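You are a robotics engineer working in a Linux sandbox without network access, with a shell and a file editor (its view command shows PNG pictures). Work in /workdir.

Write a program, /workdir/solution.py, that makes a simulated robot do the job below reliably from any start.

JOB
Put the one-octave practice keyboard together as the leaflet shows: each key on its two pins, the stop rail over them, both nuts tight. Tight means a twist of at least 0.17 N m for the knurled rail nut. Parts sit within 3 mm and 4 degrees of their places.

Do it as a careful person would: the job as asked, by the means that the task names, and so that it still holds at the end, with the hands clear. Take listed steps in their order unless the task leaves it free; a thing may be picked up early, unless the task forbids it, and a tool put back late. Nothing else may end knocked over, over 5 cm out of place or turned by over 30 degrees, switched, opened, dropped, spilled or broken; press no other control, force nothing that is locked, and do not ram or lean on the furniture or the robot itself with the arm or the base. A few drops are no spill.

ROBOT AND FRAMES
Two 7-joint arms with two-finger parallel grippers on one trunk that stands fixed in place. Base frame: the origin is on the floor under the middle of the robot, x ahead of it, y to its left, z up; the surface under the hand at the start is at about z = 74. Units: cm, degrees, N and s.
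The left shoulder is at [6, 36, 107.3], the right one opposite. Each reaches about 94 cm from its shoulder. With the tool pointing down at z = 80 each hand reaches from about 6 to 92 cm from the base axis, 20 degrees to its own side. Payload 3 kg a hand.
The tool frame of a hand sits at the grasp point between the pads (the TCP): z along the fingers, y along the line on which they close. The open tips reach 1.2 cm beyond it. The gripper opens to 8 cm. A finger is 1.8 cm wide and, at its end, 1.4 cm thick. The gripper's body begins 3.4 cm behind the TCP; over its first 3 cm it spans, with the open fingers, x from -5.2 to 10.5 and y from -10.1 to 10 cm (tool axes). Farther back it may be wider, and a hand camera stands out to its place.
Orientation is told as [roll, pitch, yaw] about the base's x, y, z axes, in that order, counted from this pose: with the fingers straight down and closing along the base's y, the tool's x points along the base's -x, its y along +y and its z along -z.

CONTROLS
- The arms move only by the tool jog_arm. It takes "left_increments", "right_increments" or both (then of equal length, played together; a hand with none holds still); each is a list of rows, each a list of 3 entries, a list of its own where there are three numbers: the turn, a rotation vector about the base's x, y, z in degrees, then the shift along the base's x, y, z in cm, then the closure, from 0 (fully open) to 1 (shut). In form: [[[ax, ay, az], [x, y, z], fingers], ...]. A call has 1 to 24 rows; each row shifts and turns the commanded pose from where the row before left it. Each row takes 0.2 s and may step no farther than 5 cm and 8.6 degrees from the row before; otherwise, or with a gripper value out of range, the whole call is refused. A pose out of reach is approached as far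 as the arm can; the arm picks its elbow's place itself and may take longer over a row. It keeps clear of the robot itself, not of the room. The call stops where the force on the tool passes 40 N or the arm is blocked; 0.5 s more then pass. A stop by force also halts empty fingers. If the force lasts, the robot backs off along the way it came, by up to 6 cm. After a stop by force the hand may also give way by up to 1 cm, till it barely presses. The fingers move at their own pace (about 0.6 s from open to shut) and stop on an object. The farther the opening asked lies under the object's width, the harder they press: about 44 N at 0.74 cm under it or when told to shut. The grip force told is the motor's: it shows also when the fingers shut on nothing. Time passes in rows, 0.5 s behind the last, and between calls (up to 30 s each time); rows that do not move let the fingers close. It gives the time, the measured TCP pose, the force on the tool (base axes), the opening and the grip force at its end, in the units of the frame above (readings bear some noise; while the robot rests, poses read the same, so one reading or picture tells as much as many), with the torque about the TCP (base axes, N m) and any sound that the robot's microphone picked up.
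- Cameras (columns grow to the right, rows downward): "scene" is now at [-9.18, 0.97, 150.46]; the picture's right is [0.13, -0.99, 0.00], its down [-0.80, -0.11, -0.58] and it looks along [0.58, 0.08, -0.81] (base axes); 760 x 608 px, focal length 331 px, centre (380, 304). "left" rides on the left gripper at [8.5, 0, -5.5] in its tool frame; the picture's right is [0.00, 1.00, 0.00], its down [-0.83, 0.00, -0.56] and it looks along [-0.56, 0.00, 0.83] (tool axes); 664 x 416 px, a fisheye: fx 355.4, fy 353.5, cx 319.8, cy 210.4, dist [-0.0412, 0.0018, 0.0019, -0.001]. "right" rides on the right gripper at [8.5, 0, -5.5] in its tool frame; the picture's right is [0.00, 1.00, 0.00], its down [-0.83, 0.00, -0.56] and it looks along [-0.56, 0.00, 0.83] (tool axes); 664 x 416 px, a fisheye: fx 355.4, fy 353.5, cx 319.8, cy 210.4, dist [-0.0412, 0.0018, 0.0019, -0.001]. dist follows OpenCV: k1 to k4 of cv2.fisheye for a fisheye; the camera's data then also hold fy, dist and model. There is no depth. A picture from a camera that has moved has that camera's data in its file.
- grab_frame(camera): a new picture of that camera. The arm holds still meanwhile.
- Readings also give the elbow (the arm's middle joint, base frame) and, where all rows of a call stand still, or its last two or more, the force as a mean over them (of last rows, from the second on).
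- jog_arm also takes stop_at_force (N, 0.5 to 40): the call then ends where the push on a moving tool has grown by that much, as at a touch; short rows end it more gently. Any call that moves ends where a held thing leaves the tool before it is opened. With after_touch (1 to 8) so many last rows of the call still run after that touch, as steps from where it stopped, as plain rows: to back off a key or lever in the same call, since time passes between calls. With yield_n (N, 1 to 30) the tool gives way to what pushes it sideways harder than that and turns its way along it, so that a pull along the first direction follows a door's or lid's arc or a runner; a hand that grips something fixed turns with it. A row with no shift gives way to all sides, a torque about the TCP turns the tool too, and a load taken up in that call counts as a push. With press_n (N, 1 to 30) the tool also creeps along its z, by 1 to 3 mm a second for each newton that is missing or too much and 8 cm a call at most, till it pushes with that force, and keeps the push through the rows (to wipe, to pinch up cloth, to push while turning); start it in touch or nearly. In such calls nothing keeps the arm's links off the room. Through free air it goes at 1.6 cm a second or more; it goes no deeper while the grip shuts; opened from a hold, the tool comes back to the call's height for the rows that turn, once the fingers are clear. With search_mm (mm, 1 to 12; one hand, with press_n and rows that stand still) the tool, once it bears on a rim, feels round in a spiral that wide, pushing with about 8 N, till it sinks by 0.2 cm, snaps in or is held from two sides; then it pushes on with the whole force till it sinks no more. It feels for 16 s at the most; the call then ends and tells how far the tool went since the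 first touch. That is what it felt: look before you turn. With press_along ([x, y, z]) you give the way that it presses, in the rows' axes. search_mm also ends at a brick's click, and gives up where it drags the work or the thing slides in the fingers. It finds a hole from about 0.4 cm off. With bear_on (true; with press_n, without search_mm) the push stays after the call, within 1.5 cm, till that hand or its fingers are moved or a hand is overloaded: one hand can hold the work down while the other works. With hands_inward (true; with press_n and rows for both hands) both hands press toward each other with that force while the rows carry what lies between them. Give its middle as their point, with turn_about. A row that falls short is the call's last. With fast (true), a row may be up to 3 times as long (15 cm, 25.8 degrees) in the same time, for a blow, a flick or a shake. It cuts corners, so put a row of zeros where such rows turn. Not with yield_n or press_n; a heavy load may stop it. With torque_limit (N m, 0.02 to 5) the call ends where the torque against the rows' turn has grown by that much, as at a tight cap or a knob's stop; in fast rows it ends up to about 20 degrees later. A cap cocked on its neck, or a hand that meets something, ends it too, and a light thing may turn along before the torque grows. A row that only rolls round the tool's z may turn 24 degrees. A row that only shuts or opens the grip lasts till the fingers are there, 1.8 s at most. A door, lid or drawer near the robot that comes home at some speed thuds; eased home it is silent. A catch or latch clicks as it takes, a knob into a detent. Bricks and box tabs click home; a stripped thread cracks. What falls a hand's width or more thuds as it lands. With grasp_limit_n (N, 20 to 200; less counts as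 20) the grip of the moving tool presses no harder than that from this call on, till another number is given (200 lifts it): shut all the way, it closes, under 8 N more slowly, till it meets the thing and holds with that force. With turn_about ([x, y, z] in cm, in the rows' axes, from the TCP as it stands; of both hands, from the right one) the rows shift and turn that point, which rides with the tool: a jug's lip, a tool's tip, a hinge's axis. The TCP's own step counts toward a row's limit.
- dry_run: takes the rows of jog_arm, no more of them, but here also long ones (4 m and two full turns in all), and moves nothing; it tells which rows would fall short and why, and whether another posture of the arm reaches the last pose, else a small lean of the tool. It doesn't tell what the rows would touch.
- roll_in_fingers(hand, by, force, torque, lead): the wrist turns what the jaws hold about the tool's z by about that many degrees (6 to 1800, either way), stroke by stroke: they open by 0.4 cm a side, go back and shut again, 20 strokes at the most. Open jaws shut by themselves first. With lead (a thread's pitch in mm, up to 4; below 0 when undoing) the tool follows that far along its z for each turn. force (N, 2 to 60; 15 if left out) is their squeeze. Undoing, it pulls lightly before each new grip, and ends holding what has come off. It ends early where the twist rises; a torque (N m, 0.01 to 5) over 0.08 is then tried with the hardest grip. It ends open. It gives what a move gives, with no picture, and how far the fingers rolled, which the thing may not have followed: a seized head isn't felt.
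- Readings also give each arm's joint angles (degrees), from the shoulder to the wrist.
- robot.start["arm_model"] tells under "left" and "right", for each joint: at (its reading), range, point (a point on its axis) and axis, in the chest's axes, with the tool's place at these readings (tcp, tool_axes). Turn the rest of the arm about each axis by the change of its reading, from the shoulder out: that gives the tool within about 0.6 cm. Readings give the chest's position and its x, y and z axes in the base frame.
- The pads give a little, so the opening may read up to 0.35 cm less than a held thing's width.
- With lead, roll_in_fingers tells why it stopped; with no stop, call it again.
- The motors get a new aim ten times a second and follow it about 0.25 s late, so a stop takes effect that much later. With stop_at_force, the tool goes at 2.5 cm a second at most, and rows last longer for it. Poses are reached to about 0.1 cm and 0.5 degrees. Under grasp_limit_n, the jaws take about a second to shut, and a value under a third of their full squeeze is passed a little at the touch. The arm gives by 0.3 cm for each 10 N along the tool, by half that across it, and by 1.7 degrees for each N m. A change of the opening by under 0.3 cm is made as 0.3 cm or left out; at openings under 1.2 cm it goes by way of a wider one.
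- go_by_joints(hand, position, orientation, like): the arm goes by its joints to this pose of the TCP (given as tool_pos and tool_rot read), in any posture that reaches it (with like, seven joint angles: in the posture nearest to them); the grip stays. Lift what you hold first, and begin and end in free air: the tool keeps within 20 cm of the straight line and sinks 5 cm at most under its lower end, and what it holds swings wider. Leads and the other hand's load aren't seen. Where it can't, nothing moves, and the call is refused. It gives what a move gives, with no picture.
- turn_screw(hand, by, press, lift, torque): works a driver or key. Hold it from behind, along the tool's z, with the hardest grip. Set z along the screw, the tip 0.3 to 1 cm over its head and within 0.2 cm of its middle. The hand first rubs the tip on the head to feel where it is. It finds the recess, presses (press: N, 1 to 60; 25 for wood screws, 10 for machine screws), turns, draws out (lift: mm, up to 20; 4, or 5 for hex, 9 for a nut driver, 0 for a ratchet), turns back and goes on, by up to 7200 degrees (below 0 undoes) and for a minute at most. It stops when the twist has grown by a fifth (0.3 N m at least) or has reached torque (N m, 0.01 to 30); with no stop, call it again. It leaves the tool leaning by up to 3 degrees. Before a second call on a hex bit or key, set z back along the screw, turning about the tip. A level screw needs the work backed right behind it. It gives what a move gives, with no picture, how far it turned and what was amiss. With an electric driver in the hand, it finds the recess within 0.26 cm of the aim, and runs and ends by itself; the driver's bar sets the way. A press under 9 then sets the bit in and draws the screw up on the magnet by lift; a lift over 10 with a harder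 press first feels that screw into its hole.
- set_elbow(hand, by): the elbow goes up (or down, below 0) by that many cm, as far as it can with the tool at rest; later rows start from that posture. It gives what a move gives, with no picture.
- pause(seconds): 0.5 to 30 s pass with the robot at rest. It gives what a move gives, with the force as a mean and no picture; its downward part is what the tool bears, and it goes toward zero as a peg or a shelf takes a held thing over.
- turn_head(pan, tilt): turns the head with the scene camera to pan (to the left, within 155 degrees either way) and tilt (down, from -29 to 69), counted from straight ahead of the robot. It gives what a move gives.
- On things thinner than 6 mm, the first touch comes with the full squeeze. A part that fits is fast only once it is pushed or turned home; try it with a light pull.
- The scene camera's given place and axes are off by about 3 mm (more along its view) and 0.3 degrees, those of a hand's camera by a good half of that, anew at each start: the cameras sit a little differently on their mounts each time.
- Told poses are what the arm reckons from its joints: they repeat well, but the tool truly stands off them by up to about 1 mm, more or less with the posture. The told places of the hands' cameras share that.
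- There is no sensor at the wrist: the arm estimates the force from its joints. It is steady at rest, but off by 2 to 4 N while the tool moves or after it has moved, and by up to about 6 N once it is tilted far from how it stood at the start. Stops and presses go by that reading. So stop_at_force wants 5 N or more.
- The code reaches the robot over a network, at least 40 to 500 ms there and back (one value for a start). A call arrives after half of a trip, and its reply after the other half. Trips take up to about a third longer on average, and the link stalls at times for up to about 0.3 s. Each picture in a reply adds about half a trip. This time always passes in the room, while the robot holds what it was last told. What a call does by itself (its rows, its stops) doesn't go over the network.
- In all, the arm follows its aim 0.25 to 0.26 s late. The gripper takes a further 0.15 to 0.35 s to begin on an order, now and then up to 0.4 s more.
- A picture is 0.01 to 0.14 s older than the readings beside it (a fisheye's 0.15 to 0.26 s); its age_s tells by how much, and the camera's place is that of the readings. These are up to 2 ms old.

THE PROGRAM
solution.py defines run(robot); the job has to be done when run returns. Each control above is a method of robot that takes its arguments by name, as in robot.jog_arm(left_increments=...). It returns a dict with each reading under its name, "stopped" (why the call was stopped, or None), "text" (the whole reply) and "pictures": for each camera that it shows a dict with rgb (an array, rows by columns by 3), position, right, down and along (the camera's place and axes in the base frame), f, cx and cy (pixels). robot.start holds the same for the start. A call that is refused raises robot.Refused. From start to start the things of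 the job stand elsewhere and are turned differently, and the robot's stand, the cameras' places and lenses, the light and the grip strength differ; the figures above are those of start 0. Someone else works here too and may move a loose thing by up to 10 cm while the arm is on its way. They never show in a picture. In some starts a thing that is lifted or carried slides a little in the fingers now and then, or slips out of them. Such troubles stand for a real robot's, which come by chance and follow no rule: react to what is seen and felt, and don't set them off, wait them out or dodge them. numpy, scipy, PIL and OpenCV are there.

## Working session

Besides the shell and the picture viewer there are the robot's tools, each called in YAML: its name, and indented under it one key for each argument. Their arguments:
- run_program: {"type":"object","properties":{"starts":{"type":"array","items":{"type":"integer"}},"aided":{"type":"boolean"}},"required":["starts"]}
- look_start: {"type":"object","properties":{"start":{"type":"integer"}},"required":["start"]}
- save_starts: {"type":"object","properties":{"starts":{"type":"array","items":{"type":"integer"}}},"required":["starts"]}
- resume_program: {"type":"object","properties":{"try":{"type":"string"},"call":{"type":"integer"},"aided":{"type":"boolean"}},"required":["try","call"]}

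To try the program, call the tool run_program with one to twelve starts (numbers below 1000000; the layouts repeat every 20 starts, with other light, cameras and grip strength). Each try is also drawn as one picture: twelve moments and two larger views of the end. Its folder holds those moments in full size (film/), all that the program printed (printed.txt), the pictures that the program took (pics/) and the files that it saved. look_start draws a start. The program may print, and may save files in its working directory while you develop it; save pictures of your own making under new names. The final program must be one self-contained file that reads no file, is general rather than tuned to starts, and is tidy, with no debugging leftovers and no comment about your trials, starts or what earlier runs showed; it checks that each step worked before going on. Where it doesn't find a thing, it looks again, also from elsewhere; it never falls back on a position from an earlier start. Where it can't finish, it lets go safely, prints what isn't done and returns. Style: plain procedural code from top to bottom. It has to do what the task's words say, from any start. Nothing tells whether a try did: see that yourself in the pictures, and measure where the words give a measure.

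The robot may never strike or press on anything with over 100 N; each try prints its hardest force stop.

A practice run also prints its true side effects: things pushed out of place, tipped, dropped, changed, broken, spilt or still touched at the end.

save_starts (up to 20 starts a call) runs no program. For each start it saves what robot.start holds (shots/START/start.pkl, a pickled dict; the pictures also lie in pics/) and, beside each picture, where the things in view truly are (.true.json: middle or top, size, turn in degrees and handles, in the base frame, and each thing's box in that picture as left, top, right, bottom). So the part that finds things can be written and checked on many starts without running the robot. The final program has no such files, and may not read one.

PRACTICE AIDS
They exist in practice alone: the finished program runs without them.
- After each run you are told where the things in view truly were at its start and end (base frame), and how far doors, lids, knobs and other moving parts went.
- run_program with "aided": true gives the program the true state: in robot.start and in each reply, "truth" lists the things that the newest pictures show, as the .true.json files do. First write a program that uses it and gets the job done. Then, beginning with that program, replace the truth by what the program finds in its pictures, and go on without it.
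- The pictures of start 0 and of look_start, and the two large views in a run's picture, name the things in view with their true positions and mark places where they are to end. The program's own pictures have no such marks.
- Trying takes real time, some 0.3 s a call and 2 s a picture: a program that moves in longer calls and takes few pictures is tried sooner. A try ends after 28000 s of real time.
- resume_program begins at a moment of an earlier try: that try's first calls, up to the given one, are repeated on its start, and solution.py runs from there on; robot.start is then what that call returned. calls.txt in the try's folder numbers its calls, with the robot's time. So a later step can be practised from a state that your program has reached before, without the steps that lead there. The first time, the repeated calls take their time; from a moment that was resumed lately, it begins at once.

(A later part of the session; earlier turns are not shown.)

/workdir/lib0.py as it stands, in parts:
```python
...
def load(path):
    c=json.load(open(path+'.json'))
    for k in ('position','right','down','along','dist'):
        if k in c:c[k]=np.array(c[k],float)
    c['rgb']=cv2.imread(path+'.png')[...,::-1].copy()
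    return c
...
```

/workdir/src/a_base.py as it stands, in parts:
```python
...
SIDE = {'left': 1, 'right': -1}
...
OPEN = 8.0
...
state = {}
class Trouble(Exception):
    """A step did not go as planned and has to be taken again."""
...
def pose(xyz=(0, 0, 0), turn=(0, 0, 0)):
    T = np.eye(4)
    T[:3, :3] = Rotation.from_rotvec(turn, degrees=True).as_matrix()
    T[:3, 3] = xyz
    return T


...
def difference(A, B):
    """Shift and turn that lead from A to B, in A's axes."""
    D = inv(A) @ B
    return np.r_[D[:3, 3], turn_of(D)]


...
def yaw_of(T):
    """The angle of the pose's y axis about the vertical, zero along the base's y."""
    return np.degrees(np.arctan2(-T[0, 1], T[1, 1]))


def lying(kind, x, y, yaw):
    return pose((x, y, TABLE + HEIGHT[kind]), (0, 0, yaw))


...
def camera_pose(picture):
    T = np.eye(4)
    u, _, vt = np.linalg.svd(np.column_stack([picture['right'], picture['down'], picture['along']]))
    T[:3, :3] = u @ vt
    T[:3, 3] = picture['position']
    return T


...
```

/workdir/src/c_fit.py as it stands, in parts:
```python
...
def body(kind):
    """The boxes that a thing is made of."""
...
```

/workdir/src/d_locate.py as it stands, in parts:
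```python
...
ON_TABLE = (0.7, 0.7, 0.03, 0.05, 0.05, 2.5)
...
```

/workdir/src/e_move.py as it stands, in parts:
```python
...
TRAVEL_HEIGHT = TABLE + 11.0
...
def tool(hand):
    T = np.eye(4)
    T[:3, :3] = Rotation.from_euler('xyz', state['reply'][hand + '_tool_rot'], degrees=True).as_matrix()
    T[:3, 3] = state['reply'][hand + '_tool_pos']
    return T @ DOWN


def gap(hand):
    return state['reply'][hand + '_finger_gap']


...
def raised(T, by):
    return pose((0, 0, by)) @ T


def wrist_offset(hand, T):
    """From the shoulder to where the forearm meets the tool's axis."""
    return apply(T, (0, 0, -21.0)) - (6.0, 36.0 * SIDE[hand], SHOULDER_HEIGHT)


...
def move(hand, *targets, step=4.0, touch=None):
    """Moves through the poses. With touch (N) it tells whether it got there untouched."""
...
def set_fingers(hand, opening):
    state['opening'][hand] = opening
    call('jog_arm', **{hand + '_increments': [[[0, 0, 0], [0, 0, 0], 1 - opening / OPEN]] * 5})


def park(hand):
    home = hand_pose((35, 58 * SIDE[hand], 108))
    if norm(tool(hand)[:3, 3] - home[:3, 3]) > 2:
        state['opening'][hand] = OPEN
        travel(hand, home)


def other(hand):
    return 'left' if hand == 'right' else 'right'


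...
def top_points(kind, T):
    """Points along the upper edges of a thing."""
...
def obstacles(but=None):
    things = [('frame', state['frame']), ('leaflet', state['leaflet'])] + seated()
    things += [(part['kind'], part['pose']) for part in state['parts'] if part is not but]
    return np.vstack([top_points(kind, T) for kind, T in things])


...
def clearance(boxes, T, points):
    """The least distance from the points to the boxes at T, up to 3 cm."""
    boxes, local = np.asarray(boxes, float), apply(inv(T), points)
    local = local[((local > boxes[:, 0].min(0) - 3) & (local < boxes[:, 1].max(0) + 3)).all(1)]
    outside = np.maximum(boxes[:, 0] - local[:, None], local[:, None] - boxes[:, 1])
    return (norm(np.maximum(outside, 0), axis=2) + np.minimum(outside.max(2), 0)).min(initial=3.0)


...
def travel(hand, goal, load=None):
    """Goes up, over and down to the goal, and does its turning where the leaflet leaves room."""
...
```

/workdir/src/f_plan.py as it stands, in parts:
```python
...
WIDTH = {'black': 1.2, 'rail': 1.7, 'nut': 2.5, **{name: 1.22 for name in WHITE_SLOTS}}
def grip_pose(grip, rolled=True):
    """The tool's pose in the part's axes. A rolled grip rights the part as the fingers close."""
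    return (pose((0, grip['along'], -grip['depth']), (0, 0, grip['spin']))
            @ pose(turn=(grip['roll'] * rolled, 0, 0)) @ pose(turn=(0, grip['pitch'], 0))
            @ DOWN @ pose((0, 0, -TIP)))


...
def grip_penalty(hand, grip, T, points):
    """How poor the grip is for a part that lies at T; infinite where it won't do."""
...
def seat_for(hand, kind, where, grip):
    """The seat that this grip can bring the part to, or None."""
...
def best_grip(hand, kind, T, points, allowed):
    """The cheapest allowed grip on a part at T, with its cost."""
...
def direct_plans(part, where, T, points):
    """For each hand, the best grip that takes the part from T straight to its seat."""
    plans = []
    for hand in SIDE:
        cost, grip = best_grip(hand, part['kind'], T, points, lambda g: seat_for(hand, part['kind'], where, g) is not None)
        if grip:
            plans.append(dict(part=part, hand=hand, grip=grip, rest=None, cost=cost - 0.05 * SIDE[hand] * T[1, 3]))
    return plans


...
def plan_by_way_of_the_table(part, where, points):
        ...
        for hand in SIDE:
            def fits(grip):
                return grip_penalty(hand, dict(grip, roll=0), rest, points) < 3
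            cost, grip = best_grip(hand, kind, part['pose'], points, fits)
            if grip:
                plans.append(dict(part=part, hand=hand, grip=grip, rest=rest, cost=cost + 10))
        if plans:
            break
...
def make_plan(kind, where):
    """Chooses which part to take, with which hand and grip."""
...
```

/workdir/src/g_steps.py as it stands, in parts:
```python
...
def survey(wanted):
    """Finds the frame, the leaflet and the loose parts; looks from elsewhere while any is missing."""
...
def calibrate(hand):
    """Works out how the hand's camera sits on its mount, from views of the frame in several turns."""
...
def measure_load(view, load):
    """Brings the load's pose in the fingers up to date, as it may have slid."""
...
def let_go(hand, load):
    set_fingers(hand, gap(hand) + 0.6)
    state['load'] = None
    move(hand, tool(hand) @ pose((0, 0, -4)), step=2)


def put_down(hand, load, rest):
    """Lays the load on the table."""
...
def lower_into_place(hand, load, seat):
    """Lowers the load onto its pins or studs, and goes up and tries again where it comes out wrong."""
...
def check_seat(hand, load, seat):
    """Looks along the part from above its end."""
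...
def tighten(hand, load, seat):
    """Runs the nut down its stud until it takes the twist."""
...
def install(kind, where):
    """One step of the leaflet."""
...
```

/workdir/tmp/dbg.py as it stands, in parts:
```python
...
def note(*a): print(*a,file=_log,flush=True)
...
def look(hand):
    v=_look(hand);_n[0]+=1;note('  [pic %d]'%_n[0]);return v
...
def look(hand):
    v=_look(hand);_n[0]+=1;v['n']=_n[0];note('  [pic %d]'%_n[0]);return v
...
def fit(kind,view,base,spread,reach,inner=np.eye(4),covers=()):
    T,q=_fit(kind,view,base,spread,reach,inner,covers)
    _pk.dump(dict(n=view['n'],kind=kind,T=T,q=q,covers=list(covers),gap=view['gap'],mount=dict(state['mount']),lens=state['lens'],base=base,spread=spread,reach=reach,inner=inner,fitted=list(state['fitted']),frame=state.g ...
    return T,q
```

```bash
cd /workdir && cat src/g_steps.py; cat mk.py tmp/dbg.py dev.py ov.py res.py
```

```text
# ---------------------------------------------------------------- looking the table over

SURVEY_ROUNDS = (
    (((46, 20, 117), 30), ((48, 44, 117), 28), ((62, 46, 117), 16), ((60, 19, 117), 14)),
    (((40, 8, 114), 34), ((40, 34, 112), 34), ((54, 56, 112), 24), ((66, 34, 114), 22), ((58, 4, 116), 22)),
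)


def survey(wanted):
    """Finds the frame, the leaflet and the loose parts; looks from elsewhere while any is missing."""
    views = []
    for places in SURVEY_ROUNDS:
        for hand in SIDE:
            park(other(hand))
            state['opening'][hand] = OPEN
            for (x, y, z), pitch in places:
                travel(hand, camera_at(hand, (x, y * SIDE[hand], z), 0, pitch))
                views.append(look(hand))
        found = read_table(views, wanted)
        note('survey', [part['kind'] for part in found['parts']], 'frame' in found, 'leaflet' in found)
        state.update(found)
        if len(found['parts']) == len(wanted) and 'frame' in found and 'leaflet' in state:
            break
    if 'frame' not in found or 'leaflet' not in state:
        raise Trouble('the frame or the leaflet is not to be seen')
    find_frame(best_view(views, state['frame'], outline('frame')[::9, :3]))
    if 'table' not in state:
        things = [top_points(part['kind'], part['pose']) for part in state['parts']]
        points = np.vstack(things + [top_points('frame', state['frame'])])
        state['table'] = cv2.convexHull(points[:, :2].astype(np.float32))


def find_frame(view, covers=()):
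    """Follows the frame in a picture; the pose it gives also holds the arm's own small errors."""
    for spread, reach in (((0.15, 0.15, 0.05, 0.06, 0.06, 0.4), 5), ((1, 1, 0.05, 0.06, 0.06, 3), 20)):
        T, quality = fit('frame', view, state['frame'], spread, reach, covers=seated() + list(covers))
        note('  frame q%.2f' % quality, difference(state['frame'], T))
        if quality > 0.3:
            state['frame'] = lying('frame', *T[:2, 3], yaw_of(T))
            return T
    raise Trouble('the frame is not where it was')


def calibrate(hand):
    """Works out how the hand's camera sits on its mount, from views of the frame in several turns."""
    park(other(hand))
    state['opening'][hand] = OPEN
    centre = state['frame'][:3, 3].copy()
    outward = centre[:2] - (6, 36 * SIDE[hand])
    centre[:2] -= outward * max(0, 1 - 72 / norm(outward))
    poses = [camera_at(hand, centre + (-4, 0, 32), 0, 30)]
    poses += [hand_pose(centre + (0, 0, 15), -turn * SIDE[hand]) for turn in (0, 60, 120, 180)]
    views = []
    for T in poses:
        travel(hand, T)
        views.append(look(hand))
    frame = state['frame']

    def place(x, i):
        return inv(views[i]['told'] @ nudge(x[3:9]) @ nudge(x[9 + 6 * i:])) @ frame @ pose((*x[:2], 0), (0, 0, x[2]))

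    spread = [0.5, 0.5, 1.5] + [0.2, 0.2, 0.3, 0.2, 0.2, 0.2] + [0.04, 0.04, 0.04, 0.05, 0.05, 0.05] * len(views)
    x, quality = adjust('frame', views, place, spread, (14, 10, 7, 5, 4, 3, 2, 2), seated())
    note('mount', hand, x[:9], quality)
    if quality < 0.5:
        raise Trouble('the frame is not where it was')
    state['mount'][hand] = nudge(x[3:9])
    state['frame'] = frame @ pose((*x[:2], 0), (0, 0, x[2]))
    state['calibrated'].add(hand)


# ---------------------------------------------------------------- picking up

def look_closely(hand, part, grip):
    """Brings the part's pose up to date from just above it."""
    upright = grip_pose(dict(grip, roll=0))
    state['opening'][hand] = OPEN
    travel(hand, raised(part['pose'] @ upright, 9))
    view = look(hand)
    T, quality = fit(part['kind'], view, part['pose'], ON_TABLE, 14)
    note('  close q%.2f' % quality, difference(part['pose'], T))
    if quality < 0.55:
        raise Trouble(f"the {part['kind']} is not where it was")
    part['pose'] = lying(part['kind'], *T[:2, 3], yaw_of(part['pose'] if part['kind'] == 'nut' else T))


def pick(hand, part, grip):
    """Takes the part and lifts it; gives the load: its kind and its pose in the tool's axes."""
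    at = part['pose'] @ grip_pose(grip)
    state['opening'][hand] = grip['opening']
    before = at @ pose((0, 0, -2.2))
    travel(hand, at @ pose((0, 0, -6)))
    if not (move(hand, before, step=0.5, touch=10) and move(hand, at, step=0.45, touch=8)):
        move(hand, at @ pose((0, 0, -6)))
        raise Trouble(f"the fingers met something on the way to the {part['kind']}")
    note('  at', difference(at, tool(hand)))
    load = {'kind': part['kind'], 'held': inv(tool(hand)) @ at @ inv(grip_pose(grip, False)), 'grip': grip}
    load['held'] = pose((0, -load['held'][1, 3], 0)) @ load['held']
    set_fingers(hand, 0)
    note('  gap', gap(hand))
    if abs(gap(hand) - WIDTH[part['kind']]) > 0.3:
        set_fingers(hand, max(gap(hand) + 0.6, grip['opening']))
        move(hand, at @ pose((0, 0, -6)))
        raise Trouble(f"the fingers missed the {part['kind']}")
    state['parts'] = [loose for loose in state['parts'] if loose is not part]
    state['load'] = load
    move(hand, raised(tool(hand), 2), step=1)
    lifted = part['pose'] @ grip_pose(grip, False)
    move(hand, raised(tool(hand), 4), raised(lifted, TRAVEL_HEIGHT - lifted[2, 3]), step=3)
    measure_load(look(hand), load)
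    return load


def measure_load(view, load):
    """Brings the load's pose in the fingers up to date, as it may have slid."""
    if view['gap'] < WIDTH[load['kind']] - 0.4:
        raise Trouble(f"the {load['kind']} slipped out")
    spread = (0.4, 0.1, 0.15, 0.5, 0.5, 0.5) if load['kind'] == 'nut' else (0.4, 0.1, 0.15, 0.5, 2, 0.5)
    for shift in (0, 0.7, -0.7, 1.5, -1.5, 2.5, -2.5):
        T, quality = fit(load['kind'], view, tool_in(view), spread, 14 if shift else 7,
                         pose((shift, 0, 0)) @ load['held'])
        held = inv(tool_in(view)) @ T
        note('  held q%.2f' % quality, difference(np.eye(4), held @ inv(load['held'])))
        if quality > 0.55:
            load['held'] = held
            return T
    raise Trouble(f"the {load['kind']} is not to be made out in the fingers")


def let_go(hand, load):
    set_fingers(hand, gap(hand) + 0.6)
    state['load'] = None
    move(hand, tool(hand) @ pose((0, 0, -4)), step=2)


def put_down(hand, load, rest):
    """Lays the load on the table."""
    travel(hand, raised(rest @ inv(load['held']), 9), load)
    measure_load(look(hand), load)
    at = rest @ inv(load['held'])
    move(hand, raised(at, 1.5), step=2)
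    move(hand, raised(at, -0.1), step=0.3, touch=6)
    let_go(hand, load)
    state['parts'].append({'kind': load['kind'], 'pose': rest})


# ---------------------------------------------------------------- setting a part in its place

def marks(kind):
    """The points of a part that have to meet pins or studs."""
    if kind == 'nut':
        return np.array([(0, 0, -1.5)])
    if kind == 'rail':
        return np.array([(0, -STUD_X, -1.4), (0, STUD_X, -1.4)])
    return np.array([(0, 0, -HEIGHT[kind]), (0, -8.8 if kind == 'black' else -13.3, -HEIGHT[kind])])


def release_pose(load, seat):
    """The part's pose in the frame's axes when the fingers have to let go, short of its neighbours.

    A key goes in nose down, so that it is on both its pins by then.
    """
    kind = load['kind']
    if kind == 'nut':
        return raised(seat, 0.55)
    tips = apply(inv(load['held']), [(x, y, TIP) for x in (-0.9, 0.9) for y in (-2.3, 2.3)])
    if kind == 'rail':
        return raised(seat, max(0.0, 6.35 - apply(seat, tips)[:, 2].min()))
    tilt = 0.0
    for _ in range(8):
        T = seat @ pose((0, 0, -1.3), (tilt, 0, 0)) @ pose((0, 0, 1.3))
        T = raised(T, 5.35 - apply(T, tips)[:, 2].min())
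        tilt = np.clip(tilt + 3 * (apply(T, marks(kind))[1, 2] - 3.45), 0, 6)
    return T


def misfit(kind, T, goal):
    """For each mark of a part at T, how far it is from where it is at the goal: across, along, up."""
    return (apply(T, marks(kind)) - apply(goal, marks(kind))) @ goal[:3, :3]


def line_up(hand, load, goal):
    """Corrects the arm until the load's marks stand over the goal's."""
    for attempt in range(8):
        error = misfit(load['kind'], tool(hand) @ load['held'], goal)
        note('   line', error.ravel())
        if (np.abs(error) < np.array((0.035, 0.05, 0.12)) * (1 + 0.1 * attempt)).all():
            return
        move(hand, goal @ inv(load['held']))


def sight(hand, load):
    """The load's and the frame's pose from one picture."""
    view = look(hand)
    T = measure_load(view, load)
    return T, find_frame(view, [(load['kind'], T)])


def lower_into_place(hand, load, seat):
    """Lowers the load onto its pins or studs, and goes up and tries again where it comes out wrong."""
    kind = load['kind']
    over, short = {'nut': (2.2, 1.3), 'rail': (4.0, 2.7)}.get(kind, (5.4, 2.15))
    travel(hand, state['frame'] @ raised(release_pose(load, seat), over) @ inv(load['held']), load)
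    for _ in range(4):
        for height in (over, short):
            _, frame = sight(hand, load)
            goal = frame @ release_pose(load, seat)
            if height == over:
                move(hand, raised(goal, over) @ inv(load['held']), raised(goal, short) @ inv(load['held']), step=1.5)
        line_up(hand, load, raised(goal, short))
        drop = (tool(hand) - goal @ inv(load['held']))[2, 3]
        free = move(hand, raised(tool(hand), -drop), step=0.25, touch=6)
        T, frame = sight(hand, load)
        error = misfit(kind, inv(frame) @ T, inv(frame) @ goal)
        note('  in', free, error.ravel(), state['reply'][hand + '_wrist_force'])
        if (np.abs(error) < (0.2, 0.3, 0.45 if kind == 'nut' else 0.3)).all():
            return
        move(hand, raised(tool(hand), over - (T - goal)[2, 3]), step=1.5)
    raise Trouble(f'the {kind} does not go into its place')


def seat_error(view, kind, seat):
    """How far the part is off its seat at its marks, or None where the view does not show it there."""
    frame = find_frame(view, [(kind, state['frame'] @ seat)])
    T, quality = fit(kind, view, frame @ seat, (0.15, 0.2, 0.3, 1.0, 0.3, 0.6), 10)
    error = misfit(kind, T, frame @ seat)
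    note('  seat q%.2f' % quality, error.ravel())
    return error if quality > 0.45 else None


def check_seat(hand, load, seat):
    """Looks along the part from above its end."""
    kind, grip = load['kind'], load['grip']
    end = {'black': 1.5, 'rail': 3.5, 'nut': -6}.get(kind, 8) if grip['spin'] > 0 else -3
    state['opening'][hand] = OPEN
    move(hand, raised(tool(hand), 3))
    travel(hand, raised(state['frame'] @ seat @ grip_pose(dict(grip, along=-end, roll=0)), 8))
    error = seat_error(look(hand), kind, seat)
    if error is None or np.abs(error).max() > 0.28:
        note('NOT SEATED', kind)


def tighten(hand, load, seat):
    """Runs the nut down its stud until it takes the twist."""
    for _ in range(8):
        reply = call('roll_in_fingers', hand=hand, by=1080, force=15, torque=0.3, lead=1.0)
        note('  roll', reply['stopped'], reply['fingers rolled'], reply['strokes'], reply[hand + '_joint angles'][6],
             apply(inv(state['frame'] @ seat), tool(hand)[:3, 3]), reply[hand + '_tool_rot'], reply['text'][reply['text'].find('head pan'):][:400])
        state['opening'][hand] = gap(hand)
        state['load'] = None
        view = look(hand)
        frame = find_frame(view)
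        T, quality = fit('nut', view, frame @ raised(seat, 0.3), (0.03, 0.03, 0.4, 0.1, 0.1, 0.1), 14)
        note('  nut q%.2f' % quality, difference(frame @ seat, T))
        if reply['stopped']:
            break
        move(hand, hand_pose(T[:3, 3] + (0, 0, TIP - 0.95), yaw_of(tool(hand))))
    move(hand, raised(tool(hand), 4))


def install(kind, where):
    """One step of the leaflet."""
    while True:
        plan = make_plan(kind, where)
        hand, part, grip = plan['hand'], plan['part'], plan['grip']
        note(kind, where, hand, {k: round(v, 2) for k, v in grip.items() if v}, plan['rest'] is not None, state['reply']['time'])
        if hand not in state['calibrated']:
            calibrate(hand)
        park(other(hand))
        look_closely(hand, part, grip)
        load = pick(hand, part, grip)
        if plan['rest'] is None:
            break
        put_down(hand, load, plan['rest'])
    seat = seat_for(hand, kind, where, grip)
    lower_into_place(hand, load, seat)
    if kind == 'nut':
        tighten(hand, load, seat)
    else:
        let_go(hand, load)
        check_seat(hand, load, seat)
    state['fitted'].append((kind, seat))


# ---------------------------------------------------------------- the job

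STEPS = [('C', 0), ('D', 2), ('E', 4), ('black', 1), ('black', 3), ('F', 5), ('G', 7), ('A', 9), ('B', 11),
         ('black', 6), ('black', 8), ('black', 10), ('rail', 0), ('nut', -1), ('nut', 1)]


def run(robot):
    state.clear()
    state.update(robot=robot, reply=robot.start, fitted=[], parts=[], load=None, calibrated=set(),
                 opening={hand: OPEN for hand in SIDE}, mount={hand: np.eye(4) for hand in SIDE})
    state['lens'] = {hand: inv(tool(hand)) @ camera_pose(robot.start['pictures'][hand]) for hand in SIDE}
    survey([kind for kind, _ in STEPS])
    for kind, where in STEPS:
        install(kind, where)
    for hand in SIDE:
        park(hand)

import sys,glob
fs=sorted(glob.glob('/workdir/src/[a-y]_*.py'))+sys.argv[1:]
open('/workdir/solution.py','w').write(''.join(open(f).read() for f in fs))
np.set_printoptions(precision=2,suppress=True,linewidth=200)
import os as _os
_log=open('log.txt','w')
def note(*a): print(*a,file=_log,flush=True)
_look=look
_n=[0]
def look(hand):
    v=_look(hand);_n[0]+=1;note('  [pic %d]'%_n[0]);return v
import pickle as _pk
_fits=open('fits.pkl','wb')
def look(hand):
    v=_look(hand);_n[0]+=1;v['n']=_n[0];note('  [pic %d]'%_n[0]);return v
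_fit=fit
def fit(kind,view,base,spread,reach,inner=np.eye(4),covers=()):
    T,q=_fit(kind,view,base,spread,reach,inner,covers)
    _pk.dump(dict(n=view['n'],kind=kind,T=T,q=q,covers=list(covers),gap=view['gap'],mount=dict(state['mount']),lens=state['lens'],base=base,spread=spread,reach=reach,inner=inner,fitted=list(state['fitted']),frame=state.get('frame')),_fits);_fits.flush()
    return T,q
import sys,glob,json,pickle,time,os
sys.path.insert(0,'/workdir')
import numpy as np,cv2
def build(extra=()):
    fs=sorted(glob.glob('/workdir/src/[a-y]_*.py'))+list(extra)
    return ''.join(open(f).read() for f in fs)
exec(compile(build(),'built','exec'))
from lib0 import load
from truthlib import truth
np.set_printoptions(precision=2,suppress=True,linewidth=170)
_d=pickle.load(open('/workdir/shots/0/start.pkl','rb'))
def _tool(r,h):
    T=np.eye(4);T[:3,:3]=Rotation.from_euler('xyz',r[h+'_tool_rot'],degrees=True).as_matrix();T[:3,3]=r[h+'_tool_pos'];return T@DOWN
state['mount']={h:np.eye(4) for h in SIDE}
state['lens']={h:inv(_tool(_d,h))@camera_pose(_d['pictures'][h]) for h in SIDE}
def lv(f,gap=8):
    f=f[:-4] if f.endswith('.png') else f
    v=make_view(load(f),f.split('_')[-1],gap);v['name']=f;return v
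def survey_views(d): return [lv(f) for f in sorted(glob.glob(d+'/pics/0*_*t.png')) if '000_' not in f][:8]
def note(*a): pass
ORDER=[('C',0),('D',2),('E',4),('black',1),('black',3),('F',5),('G',7),('A',9),('B',11),('black',6),('black',8),('black',10),('rail',0),('nut',-1),('nut',1)]
state['fitted']=[]
def fits(run):
    out=[]
    with open(run+'/fits.pkl','rb') as f:
        while True:
            try: out.append(pickle.load(f))
            except EOFError: return out
def pics(run): return [None]+[f for f in sorted(glob.glob(run+'/pics/*_*t.png'),key=lambda f:int(os.path.basename(f).split('_')[0])) if '/000_' not in f]
def fview(run,f):
    state['mount']=f['mount'];state['lens']=f['lens'];return lv(pics(run)[f['n']],f['gap'])
def overlay(v,items,sc=2,gamma=.7):
    im=cv2.resize((255*(v['rgb'][...,::-1]/255)**gamma).astype(np.uint8),None,fx=sc,fy=sc,interpolation=cv2.INTER_CUBIC)
    for kind,Tw,covers in items:
        T=inv(eye_of(v))@Tw;e=seen_edges(v,outline(kind),T,kind,covers)
        if len(e)==0: continue
        f,n,c=find_edges(v,e,T,2);uv=pixels(v,apply(T,e[:,:3]));m=((uv-f)*n).sum(1)
        for p,mm,cc in zip(uv,m,c):
            cv2.circle(im,tuple(np.rint(((p+.5)*sc-.5)*16).astype(int)),20,(0,255,0) if cc>2 and abs(mm)<1.3 else (0,0,255) if cc>2 else (255,128,0),-1,cv2.LINE_AA,4)
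    return im
from dev import *
# ov.py run scale n...
run='runs/'+sys.argv[1];sc=float(sys.argv[2]);F=fits(run);ims=[]
for n in map(int,sys.argv[3:]):
    fs=[f for f in F if f['n']==n]
    if fs:
        best={}
        for f in fs:
            k=f['kind'] if n>8 else id(f)
            if k not in best or f['q']>best[k]['q']:best[k]=f
        v=fview(run,fs[0]);im=overlay(v,[(f['kind'],f['T'],f['covers']) for f in best.values()],sc)
    else: im=overlay(lv(pics(run)[n]),[],sc)
    cv2.putText(im,str(n),(5,20),0,.7,(0,255,255),2);ims.append(im)
c=1 if sc>1.4 else 2 if sc>.8 else 3
while len(ims)%c: ims.append(0*ims[0])
cv2.imwrite('tmp/m.png',np.vstack([np.hstack(ims[i:i+c]) for i in range(0,len(ims),c)]))
from dev import *
from collections import defaultdict
# res.py kindfilter run... : residuals (cm outward) per edge segment, grouped by fit type
acc=defaultdict(list)
for run in sys.argv[2:]:
    run='runs/'+run;F=fits(run);best={}
    for f in F:
        k=(f['n'],f['kind'])
        if f['n']>8 and (k not in best or f['q']>best[k]['q']):best[k]=f
    for f in best.values():
        kind='white' if f['kind'] in WHITE_SLOTS else f['kind']
        if kind!=sys.argv[1] or f['q']<.3: continue
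        v=fview(run,f);T=inv(eye_of(v))@f['T'];e=seen_edges(v,outline(f['kind']),T,f['kind'],f['covers'])
        p,n,c=find_edges(v,e,T,4);uv=pixels(v,apply(T,e[:,:3]));m=((p-uv)*n).sum(1)
        s=((pixels(v,apply(T,e[:,:3]+.01*e[:,6:9]))-uv)*n).sum(1)/.01
        typ='held' if norm(f['inner']-np.eye(4))>.1 and kind!='frame' else 'table' if f['T'][2,3]<76.5 else 'seat'
        for r,mm,ss,cc in zip(e,m,s,c):
            if abs(r[5])>.9: key='post'
            elif kind=='nut' or (kind=='rail' and abs(abs(r[1])-9.9)<.4 and abs(r[0])<.5): key='r%.1f'%(np.hypot(r[0],r[1]) if kind=='nut' else .36)+(' near' if (inv(T)[:3,3]-r[:3])@r[6:9]>0 else ' far')
            elif abs(r[4])>.7: key='side'+(' head' if r[1]<-10.8 else ' ivory' if r[1]<-2.8 else ' wood' if r[1]<4 else ' tail') if kind!='frame' else 'x%.1f y%d'%(abs(r[0]),np.sign(r[1]) if abs(r[0])<9 else 0)
            else: key='y%.2f z%.1f'%(r[1],r[2])
            acc[typ,key,run[5:] if os.environ.get('BYRUN') else ''].append((mm,mm/ss,cc))
for k in sorted(acc):
    a=np.array(acc[k]);g=a[a[:,2]>2]
    if len(g)>2:print(*k,'n',len(a),'ok %.2f'%(len(g)/len(a)),'px %.2f'%np.median(g[:,0]),'cm %.3f'%np.median(g[:,1]),'mad %.2f'%np.median(abs(g[:,0]-np.median(g[:,0]))),'c %.0f'%np.median(g[:,2]))
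```

```bash
cd /workdir && python ov.py 011_start12 1.0 26 31 32 30 && ls runs/011_start12 runs/011_start12/film && tail -15 runs/011_start12/calls.txt
```

```text
runs/011_start12:
calls.txt
film
film.png
fits.pkl
log.txt
pics
printed.txt
solution.py

runs/011_start12/film:
00_0s.png
01_10s.png
02_29s.png
03_42s.png
04_60s.png
05_72s.png
06_90s.png
07_104s.png
08_122s.png
09_139s.png
10_162s.png
11_179s.png
88 152.4 s jog_arm
89 154.0 s jog_arm
90 155.7 s jog_arm
91 157.3 s jog_arm
92 157.6 s grab_frame
93 162.4 s jog_arm
94 166.0 s jog_arm
95 166.2 s grab_frame
96 168.3 s jog_arm
97 170.9 s jog_arm
98 173.0 s jog_arm
99 175.2 s jog_arm
100 176.7 s jog_arm
101 178.3 s jog_arm
102 178.6 s grab_frame
```

View /workdir/tmp/m.png

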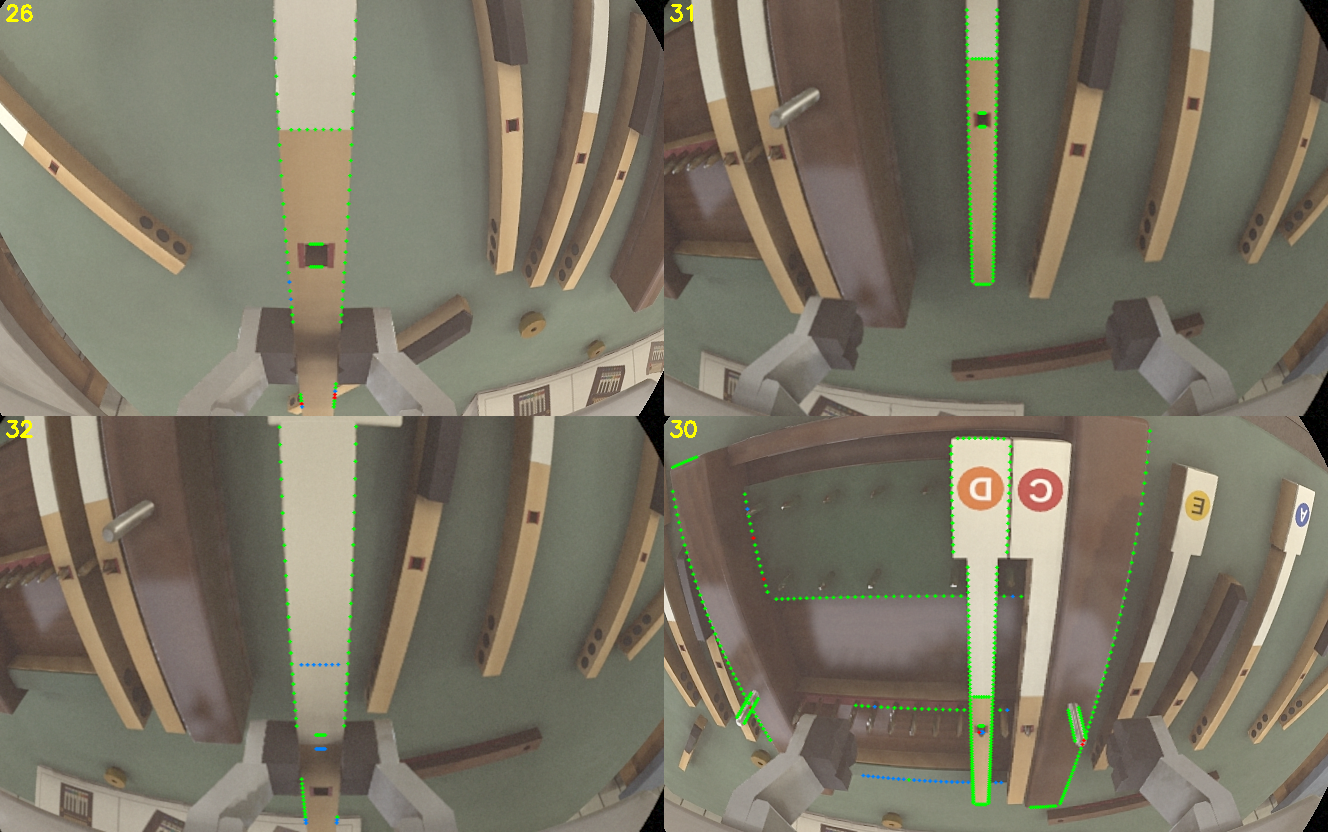

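```bash
cd /workdir && cat > solution.py <<'EOF'
def run(robot):
    def show(r,tag):
        t=r.get('truth')
        for x in t or []:
            if 'E' in str(x.get('name','')).split() or 'key_E' in str(x) or ' E' in str(x.get('name','')):
                print(tag,r.get('time'),x)
    print(robot.start.keys())
    print(robot.start.get('left_tool_pos'),robot.start.get('left_finger_gap'))
    r=robot.grab_frame(camera='left')
    print([ (x['name'],x.get('middle')) for x in r['truth']])
EOF
python - <<'EOF'
import json
d=json.load(open('/workdir/shots/12/pics/000_scene.true.json'))
print(d if not isinstance(d,list) else d[:3])
EOF
```

```text
{'time_s': 0.0, 'things': [{'name': 'keyboard frame', 'centre': [55.1, 2.8, 78.0], 'size': [22.8, 28.2, 8.1], 'yaw': -85.0, 'tilt': 0, 'foot_top_z': [74.0, 82.1], 'box': [332, 253, 421, 343]}, {'name': 'yellow-dotted white key', 'centre': [54.6, 19.1, 74.9], 'size': [2.2, 26.0, 1.8], 'yaw': -87.0, 'tilt': 0, 'foot_top_z': [74.0, 75.8], 'box': [309, 266, 323, 339]}, {'name': 'black key', 'centre': [58.4, 23.5, 75.4], 'size': [1.2, 20.8, 2.9], 'yaw': -92.0, 'tilt': 0, 'foot_top_z': [74.0, 76.9], 'box': [294, 263, 312, 320]}, {'name': 'blue-dotted white key', 'centre': [52.5, 29.1, 74.9], 'size': [2.2, 26.0, 1.8], 'yaw': -85.0, 'tilt': 0, 'foot_top_z': [74.0, 75.8], 'box': [271, 270, 289, 345]}, {'name': 'red-dotted white key', 'centre': [54.9, 35.3, 74.9], 'size': [2.2, 26.0, 1.8], 'yaw': -88.0, 'tilt': 0, 'foot_top_z': [74.0, 75.8], 'box': [246, 265, 271, 337]}, {'name': 'black key', 'centre': [55.6, 39.8, 75.4], 'size': [1.2, 20.8, 2.9], 'yaw': -88.0, 'tilt': 0, 'foot_top_z': [74.0, 76.9], 'box': [234, 269, 257, 327]}, {'name': 'green-dotted white key', 'centre': [52.8, 50.6, 74.9], 'size': [2.4, 26.0, 1.8], 'yaw': -123.0, 'tilt':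 0, 'foot_top_z': [74.0, 75.8], 'box': [163, 273, 242, 338]}, {'name': 'black key', 'centre': [58.3, -13.7, 75.4], 'size': [1.2, 20.8, 2.9], 'yaw': -94.0, 'tilt': 0, 'foot_top_z': [74.0, 76.9], 'box': [427, 265, 432, 322]}, {'name': 'purple-dotted white key', 'centre': [54.5, -17.7, 74.9], 'size': [2.2, 26.0, 1.8], 'yaw': -90.0, 'tilt': 0, 'foot_top_z': [74.0, 75.8], 'box': [439, 267, 454, 341]}, {'name': 'black key', 'centre': [55.3, -23.6, 75.4], 'size': [1.2, 20.8, 2.9], 'yaw': -79.0, 'tilt': 0, 'foot_top_z': [74.0, 76.9], 'box': [451, 272, 480, 331]}, {'name': 'orange-dotted white key', 'centre': [52.1, -32.9, 74.9], 'size': [2.2, 26.0, 1.8], 'yaw': -95.0, 'tilt': 0, 'foot_top_z': [74.0, 75.8], 'box': [491, 274, 510, 350]}, {'name': 'black key', 'centre': [76.9, -30.6, 75.4], 'size': [1.2, 20.8, 2.9], 'yaw': -134.0, 'tilt': 0, 'foot_top_z': [74.0, 76.9], 'box': [455, 233, 496, 268]}, {'name': 'teal-dotted white key', 'centre': [53.6, -50.4, 74.9], 'size': [2.2, 26.0, 1.8], 'yaw': -51.0, 'tilt': 0, 'foot_top_z': [74.0, 75.8], 'box': [519, 277, 605, 339]}, {'name': 'key stop rail', 'centre': [77.3, 28.6, 74.7], 'size': [22.8, 1.8, 1.4], 'yaw': 105.0, 'tilt': 0, 'foot_top_z': [74.0, 75.4], 'box': [262, 238, 332, 256]}, {'name': 'knurled rail nut', 'centre': [83.4, -1.1, 74.7], 'size': [2.5, 2.5, 1.5], 'yaw': 175.0, 'tilt': 0, 'foot_top_z': [74.0, 75.5], 'box': [383, 232, 391, 239]}, {'name': 'knurled rail nut', 'centre': [73.7, -15.8, 74.7], 'size': [2.5, 2.5, 1.5], 'yaw': -139.0, 'tilt': 0, 'foot_top_z': [74.0, 75.5], 'box': [428, 252, 436, 260]}]}
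```

resume_program:
  try: "011_start12"
  call: 97
  aided: true

```text
start 12: the program ran to its end; ended at 171 s after 1 calls; force stops 0; side effects: none; picture: runs/012_start12/film.png
truly, at the start (base frame, cm): keyboard frame middle [55.1, 2.8, 78.0], turned -85.0 degrees; yellow-dotted white key middle [54.6, 19.1, 74.9], turned -87.0 degrees; black key middle [58.4, 23.5, 75.4], turned -92.0 degrees; blue-dotted white key middle [52.5, 29.1, 74.9], turned -85.0 degrees; red-dotted white key middle [54.9, 35.3, 74.9], turned -88.0 degrees; black key middle [55.6, 39.8, 75.4], turned -88.0 degrees; green-dotted white key middle [52.8, 50.6, 74.9], turned -123.0 degrees; black key middle [58.3, -13.7, 75.4], turned -94.0 degrees; purple-dotted white key middle [54.5, -17.7, 74.9], turned -90.0 degrees; black key middle [55.3, -23.6, 75.4], turned -79.0 degrees; orange-dotted white key middle [52.1, -32.9, 74.9], turned -95.0 degrees; black key middle [76.9, -30.6, 75.4], turned -134.0 degrees; teal-dotted white key middle [53.6, -50.4, 74.9], turned -51.0 degrees; key stop rail middle [77.3, 28.6, 74.7], turned 105.0 degrees; knurled rail nut middle [83.4, -1.1, 74.7], turned 175.0 degrees; knurled rail nut middle [73.7, -15.8, 74.7], turned -139.0 degrees
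truly, at the end (base frame, cm): keyboard frame middle [55.1, 2.8, 78.0], turned -85.0 degrees; yellow-dotted white key middle [60.4, 19.8, 74.9], turned -86.0 degrees; black key middle [58.4, 23.5, 75.4], turned -92.0 degrees; blue-dotted white key middle [52.5, 29.1, 74.9], turned -85.0 degrees; red-dotted white key middle [54.9, 9.8, 78.2], turned -85.0 degrees; black key middle [55.6, 39.8, 75.4], turned -88.0 degrees; green-dotted white key middle [52.8, 50.6, 74.9], turned -123.0 degrees; black key middle [58.3, -13.7, 75.4], turned -94.0 degrees; purple-dotted white key middle [54.5, -17.7, 74.9], turned -90.0 degrees; black key middle [55.3, -23.6, 75.4], turned -79.0 degrees; orange-dotted white key middle [55.1, 7.5, 78.2], turned -85.0 degrees; black key middle [76.9, -30.6, 75.4], turned -134.0 degrees; teal-dotted white key middle [53.6, -50.4, 74.9], turned -51.0 degrees; key stop rail middle [77.3, 28.6, 74.7], turned 105.0 degrees; knurled rail nut middle [83.4, -1.1, 74.7], turned 175.0 degrees; knurled rail nut middle [73.7, -15.8, 74.7], turned -139.0 degrees
dict_keys(['stopped', 'text', 'time', 'left_tool_pos', 'left_tool_rot', 'left_wrist_force', 'left_torque', 'left_finger_gap', 'left_gripper_force', 'left_joint angles', 'left_elbow', 'right_tool_pos', 'right_tool_rot', 'right_wrist_force', 'right_torque', 'right_finger_gap', 'right_gripper_force', 'right_joint angles', 'right_elbow', "left joints allow a turn about the tool's z of", 'chest position', 'chest axes', 'head pan, tilt', 'truth', 'pictures', 'arm_model'])
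[60.84, 19.17, 78.47] 2.17
[('keyboard frame', None), ('yellow-dotted white key', None), ('black key', None), ('blue-dotted white key', None), ('red-dotted white key', None), ('black key', None), ('green-dotted white key', None), ('black key', None), ('purple-dotted white key', None), ('black key', None), ('orange-dotted white key', None), ('black key', None), ('teal-dotted white key', None), ('key stop rail', None), ('knurled rail nut', None), ('knurled rail nut', None)]
```

```bash
cd /workdir && python - <<'EOF'
s=open('src/g_steps.py').read()
a=s.index("def look_closely(");b=s.index("def measure_load(")
s=s[:a]+'''def find_again(view, part, reach):
    """Brings a loose part's pose up to date; tells whether the view shows it about where it was."""
    covers = [(near['kind'], near['pose']) for near in state['parts'] if near is not part]
    T, quality = fit(part['kind'], view, part['pose'], ON_TABLE, reach, covers=covers + [('frame', state['frame'])])
    note('  close', part['kind'], 'q%.2f' % quality, difference(part['pose'], T))
    if quality > 0.55:
        part['pose'] = lying(part['kind'], *T[:2, 3], yaw_of(part['pose'] if part['kind'] == 'nut' else T))
    return quality > 0.55


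def look_closely(hand, part, grip):
    """Looks at the part and its neighbours from just above it."""
    at = part['pose'] @ grip_pose(dict(grip, roll=0))
    state['opening'][hand] = OPEN
    travel(hand, raised(at, 9))
    view = look(hand)
    if not find_again(view, part, 14):
        raise Trouble(f"the {part['kind']} is not where it was")
    for near in state['parts']:
        if near is not part and clearance(body(near['kind']), near['pose'], top_points(part['kind'], part['pose'])) < 3:
            find_again(view, near, 7)


def pick(hand, part, grip):
    """Takes the part and lifts it; gives the load, with its pose in the tool's axes."""
    kind, at = part['kind'], part['pose'] @ grip_pose(grip)
    state['opening'][hand] = grip['opening']
    travel(hand, backed(at, 6))
    if not move(hand, backed(at, 2.4), step=0.5, touch=10):
        raise Trouble(f'the fingers met something on the way to the {kind}')
    if not find_again(look(hand), part, 10) or norm((part['pose'] @ grip_pose(grip) - at)[:3, 3]) > 0.5:
        raise Trouble(f'the {kind} has been moved')
    at = part['pose'] @ grip_pose(grip)
    if not move(hand, backed(at, 1.6), at, step=0.45, touch=8):
        raise Trouble(f'the fingers met something on the way to the {kind}')
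    note('  at', difference(at, tool(hand)))
    held = inv(tool(hand)) @ at @ inv(grip_pose(grip, False))
    load = dict(kind=kind, grip=grip, held=pose((0, -held[1, 3], 0)) @ held, taken_from=part['pose'])
    set_fingers(hand, 0)
    note('  gap', gap(hand))
    if abs(gap(hand) - WIDTH[kind]) > 0.3:
        set_fingers(hand, max(gap(hand) + 0.6, grip['opening']))
        raise Trouble(f'the fingers missed the {kind}')
    state['parts'] = [loose for loose in state['parts'] if loose is not part]
    state['load'] = load
    move(hand, raised(tool(hand), 2), step=1)
    lifted = part['pose'] @ grip_pose(grip, False)
    move(hand, raised(tool(hand), 4), raised(lifted, TRAVEL_HEIGHT - lifted[2, 3]), step=3)
    measure_load(look(hand), load)
    return load


'''+s[b:]
s=s.replace("move(hand, tool(hand) @ pose((0, 0, -4)), step=2)","move(hand, backed(tool(hand), 4), step=2)")
a=s.index("def install(")
s=s[:a]+'''def install(kind, where):
    """One step of the leaflet."""
    while True:
        plan = make_plan(kind, where)
        hand, part, grip = plan['hand'], plan['part'], plan['grip']
        note(kind, where, hand, {k: round(v, 2) for k, v in grip.items() if v}, plan['rest'] is not None, state['reply']['time'])
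        take_turn(hand)
        if hand not in state['calibrated']:
            calibrate(hand)
        look_closely(hand, part, grip)
        grip = best_grip(hand, kind, part['pose'], obstacles(part), plan['allowed'])[1] or grip
        note('  grip', {k: round(v, 2) for k, v in grip.items() if v})
        load = pick(hand, part, grip)
        if plan['rest'] is None:
            break
        put_down(hand, load, plan['rest'])
    seat = seat_for(hand, kind, where, grip)
    lower_into_place(hand, load, seat)
    if kind == 'nut':
        tighten(hand, load, seat)
    else:
        let_go(hand, load)
        check_seat(hand, load, seat)
    state['fitted'].append((kind, seat))


def clear_hand():
    """Lays what the working hand holds back on the table and draws the hand away."""
    hand, load = state['hand'], state['load']
    if load and gap(hand) > 0.5:
        travel(hand, raised(load['taken_from'] @ inv(load['held']), 6), load)
        move(hand, raised(tool(hand), -6.2), step=0.4, touch=6)
        let_go(hand, load)
    state['load'] = None
    if tool(hand)[2, 3] < TRAVEL_HEIGHT:
        move(hand, backed(tool(hand), 5), step=2)


# ---------------------------------------------------------------- the job

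STEPS = [('C', 0), ('D', 2), ('E', 4), ('black', 1), ('black', 3), ('F', 5), ('G', 7), ('A', 9), ('B', 11),
         ('black', 6), ('black', 8), ('black', 10), ('rail', 0), ('nut', -1), ('nut', 1)]


def run(robot):
    state.clear()
    state.update(robot=robot, reply=robot.start, fitted=[], parts=[], load=None, calibrated=set(), hand='left',
                 opening={hand: OPEN for hand in SIDE}, mount={hand: np.eye(4) for hand in SIDE})
    state['lens'] = {hand: inv(tool(hand)) @ camera_pose(robot.start['pictures'][hand]) for hand in SIDE}
    failures, surveyed = 0, False
    while len(state['fitted']) < len(STEPS) and failures < 3:
        remaining = STEPS[len(state['fitted']):]
        try:
            if not surveyed:
                clear_hand()
                survey([kind for kind, _ in remaining])
                surveyed = True
            install(*remaining[0])
            failures = 0
        except (Trouble, robot.Refused) as trouble:
            print('Trying again:', trouble)
            note('TROUBLE', trouble, state['reply']['time'])
            failures, surveyed = failures + 1, False
    clear_hand()
    for hand in SIDE:
        park(hand)
    for kind, where in STEPS[len(state['fitted']):]:
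        print('Not done:', kind, where)
'''
s=s.replace("""            park(other(hand))
            state['opening'][hand] = OPEN
            for (x""","""            take_turn(hand)
            state['opening'][hand] = OPEN
            for (x""")
s=s.replace("""    park(other(hand))
    state['opening'][hand] = OPEN
    centre""","""    state['opening'][hand] = OPEN
    centre""")
open('src/g_steps.py','w').write(s)

s=open('src/e_move.py').read()
s=s.replace('''def wrist_offset(''','''def backed(T, by):
    return T @ pose((0, 0, -by))


def wrist_offset(''')
s=s.replace('''def other(hand):
    return 'left' if hand == 'right' else 'right'
''','''def take_turn(hand):
    """Gets the other hand out of this one's way."""
    park('left' if hand == 'right' else 'right')
    state['hand'] = hand
''')
open('src/e_move.py','w').write(s)

s=open('src/f_plan.py').read()
s=s.replace('''        cost, grip = best_grip(hand, part['kind'], T, points, lambda g: seat_for(hand, part['kind'], where, g) is not None)
        if grip:
            plans.append(dict(part=part, hand=hand, grip=grip, rest=None, cost=cost - 0.05 * SIDE[hand] * T[1, 3]))
''','''        def allowed(grip, hand=hand):
            return seat_for(hand, part['kind'], where, grip) is not None
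        cost, grip = best_grip(hand, part['kind'], T, points, allowed)
        if grip:
            plans.append(dict(part=part, hand=hand, grip=grip, allowed=allowed, rest=None,
                              cost=cost - 0.05 * SIDE[hand] * T[1, 3]))
''')
s=s.replace('''            def fits(grip):
                return grip_penalty(hand, dict(grip, roll=0), rest, points) < 3
            cost, grip = best_grip(hand, kind, part['pose'], points, fits)
            if grip:
                plans.append(dict(part=part, hand=hand, grip=grip, rest=rest, cost=cost + 10))
''','''            def allowed(grip, hand=hand, rest=rest):
                return grip_penalty(hand, dict(grip, roll=0), rest, points) < 3
            cost, grip = best_grip(hand, kind, part['pose'], points, allowed)
            if grip:
                plans.append(dict(part=part, hand=hand, grip=grip, allowed=allowed, rest=rest, cost=cost + 10))
''')
open('src/f_plan.py','w').write(s)
EOF
python mk.py tmp/dbg.py && python -c "import solution" ; rm -f log.txt fits.pkl
```

```text
(no output)
```

run_program:
  starts: [12]

```text
start 12: the program ran to its end; ended at 412 s after 224 calls; force stops 0; side effects: none; picture: runs/013_start12/film.png
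truly, at the start (base frame, cm): keyboard frame middle [55.1, 2.8, 78.0], turned -85.0 degrees; yellow-dotted white key middle [54.6, 19.1, 74.9], turned -87.0 degrees; black key middle [58.4, 23.5, 75.4], turned -92.0 degrees; blue-dotted white key middle [52.5, 29.1, 74.9], turned -85.0 degrees; red-dotted white key middle [54.9, 35.3, 74.9], turned -88.0 degrees; black key middle [55.6, 39.8, 75.4], turned -88.0 degrees; green-dotted white key middle [52.8, 50.6, 74.9], turned -123.0 degrees; black key middle [58.3, -13.7, 75.4], turned -94.0 degrees; purple-dotted white key middle [54.5, -17.7, 74.9], turned -90.0 degrees; black key middle [55.3, -23.6, 75.4], turned -79.0 degrees; orange-dotted white key middle [52.1, -32.9, 74.9], turned -95.0 degrees; black key middle [76.9, -30.6, 75.4], turned -134.0 degrees; teal-dotted white key middle [53.6, -50.4, 74.9], turned -51.0 degrees; key stop rail middle [77.3, 28.6, 74.7], turned 105.0 degrees; knurled rail nut middle [83.4, -1.1, 74.7], turned 175.0 degrees; knurled rail nut middle [73.7, -15.8, 74.7], turned -139.0 degrees
truly, at the end (base frame, cm): keyboard frame middle [55.1, 2.8, 78.0], turned -85.0 degrees; yellow-dotted white key middle [55.3, 5.1, 78.2], turned -85.0 degrees; black key middle [58.4, 23.5, 75.4], turned -92.0 degrees; blue-dotted white key middle [52.5, 29.1, 74.9], turned -85.0 degrees; red-dotted white key middle [54.9, 9.8, 78.2], turned -85.0 degrees; black key middle [56.3, 39.7, 75.4], turned -87.0 degrees; green-dotted white key middle [52.8, 50.6, 74.9], turned -123.0 degrees; black key middle [58.3, -13.7, 75.4], turned -94.0 degrees; purple-dotted white key middle [54.5, -17.7, 74.9], turned -90.0 degrees; black key middle [55.3, -23.6, 75.4], turned -79.0 degrees; orange-dotted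 white key middle [55.1, 7.5, 78.2], turned -85.0 degrees; black key middle [76.9, -30.6, 75.4], turned -134.0 degrees; teal-dotted white key middle [53.6, -50.4, 74.9], turned -51.0 degrees; key stop rail middle [77.3, 28.6, 74.7], turned 105.0 degrees; knurled rail nut middle [83.4, -1.1, 74.7], turned 175.0 degrees; knurled rail nut middle [73.7, -15.8, 74.7], turned -139.0 degrees
Trying again: the C has been moved
Trying again: the black is not to be made out in the fingers
Trying again: the black is not to be made out in the fingers
Trying again: the black is not to be made out in the fingers
Not done: black 1
Not done: black 3
Not done: F 5
Not done: G 7
Not done: A 9
Not done: B 11
Not done: black 6
Not done: black 8
Not done: black 10
Not done: rail 0
Not done: nut -1
Not done: nut 1
```

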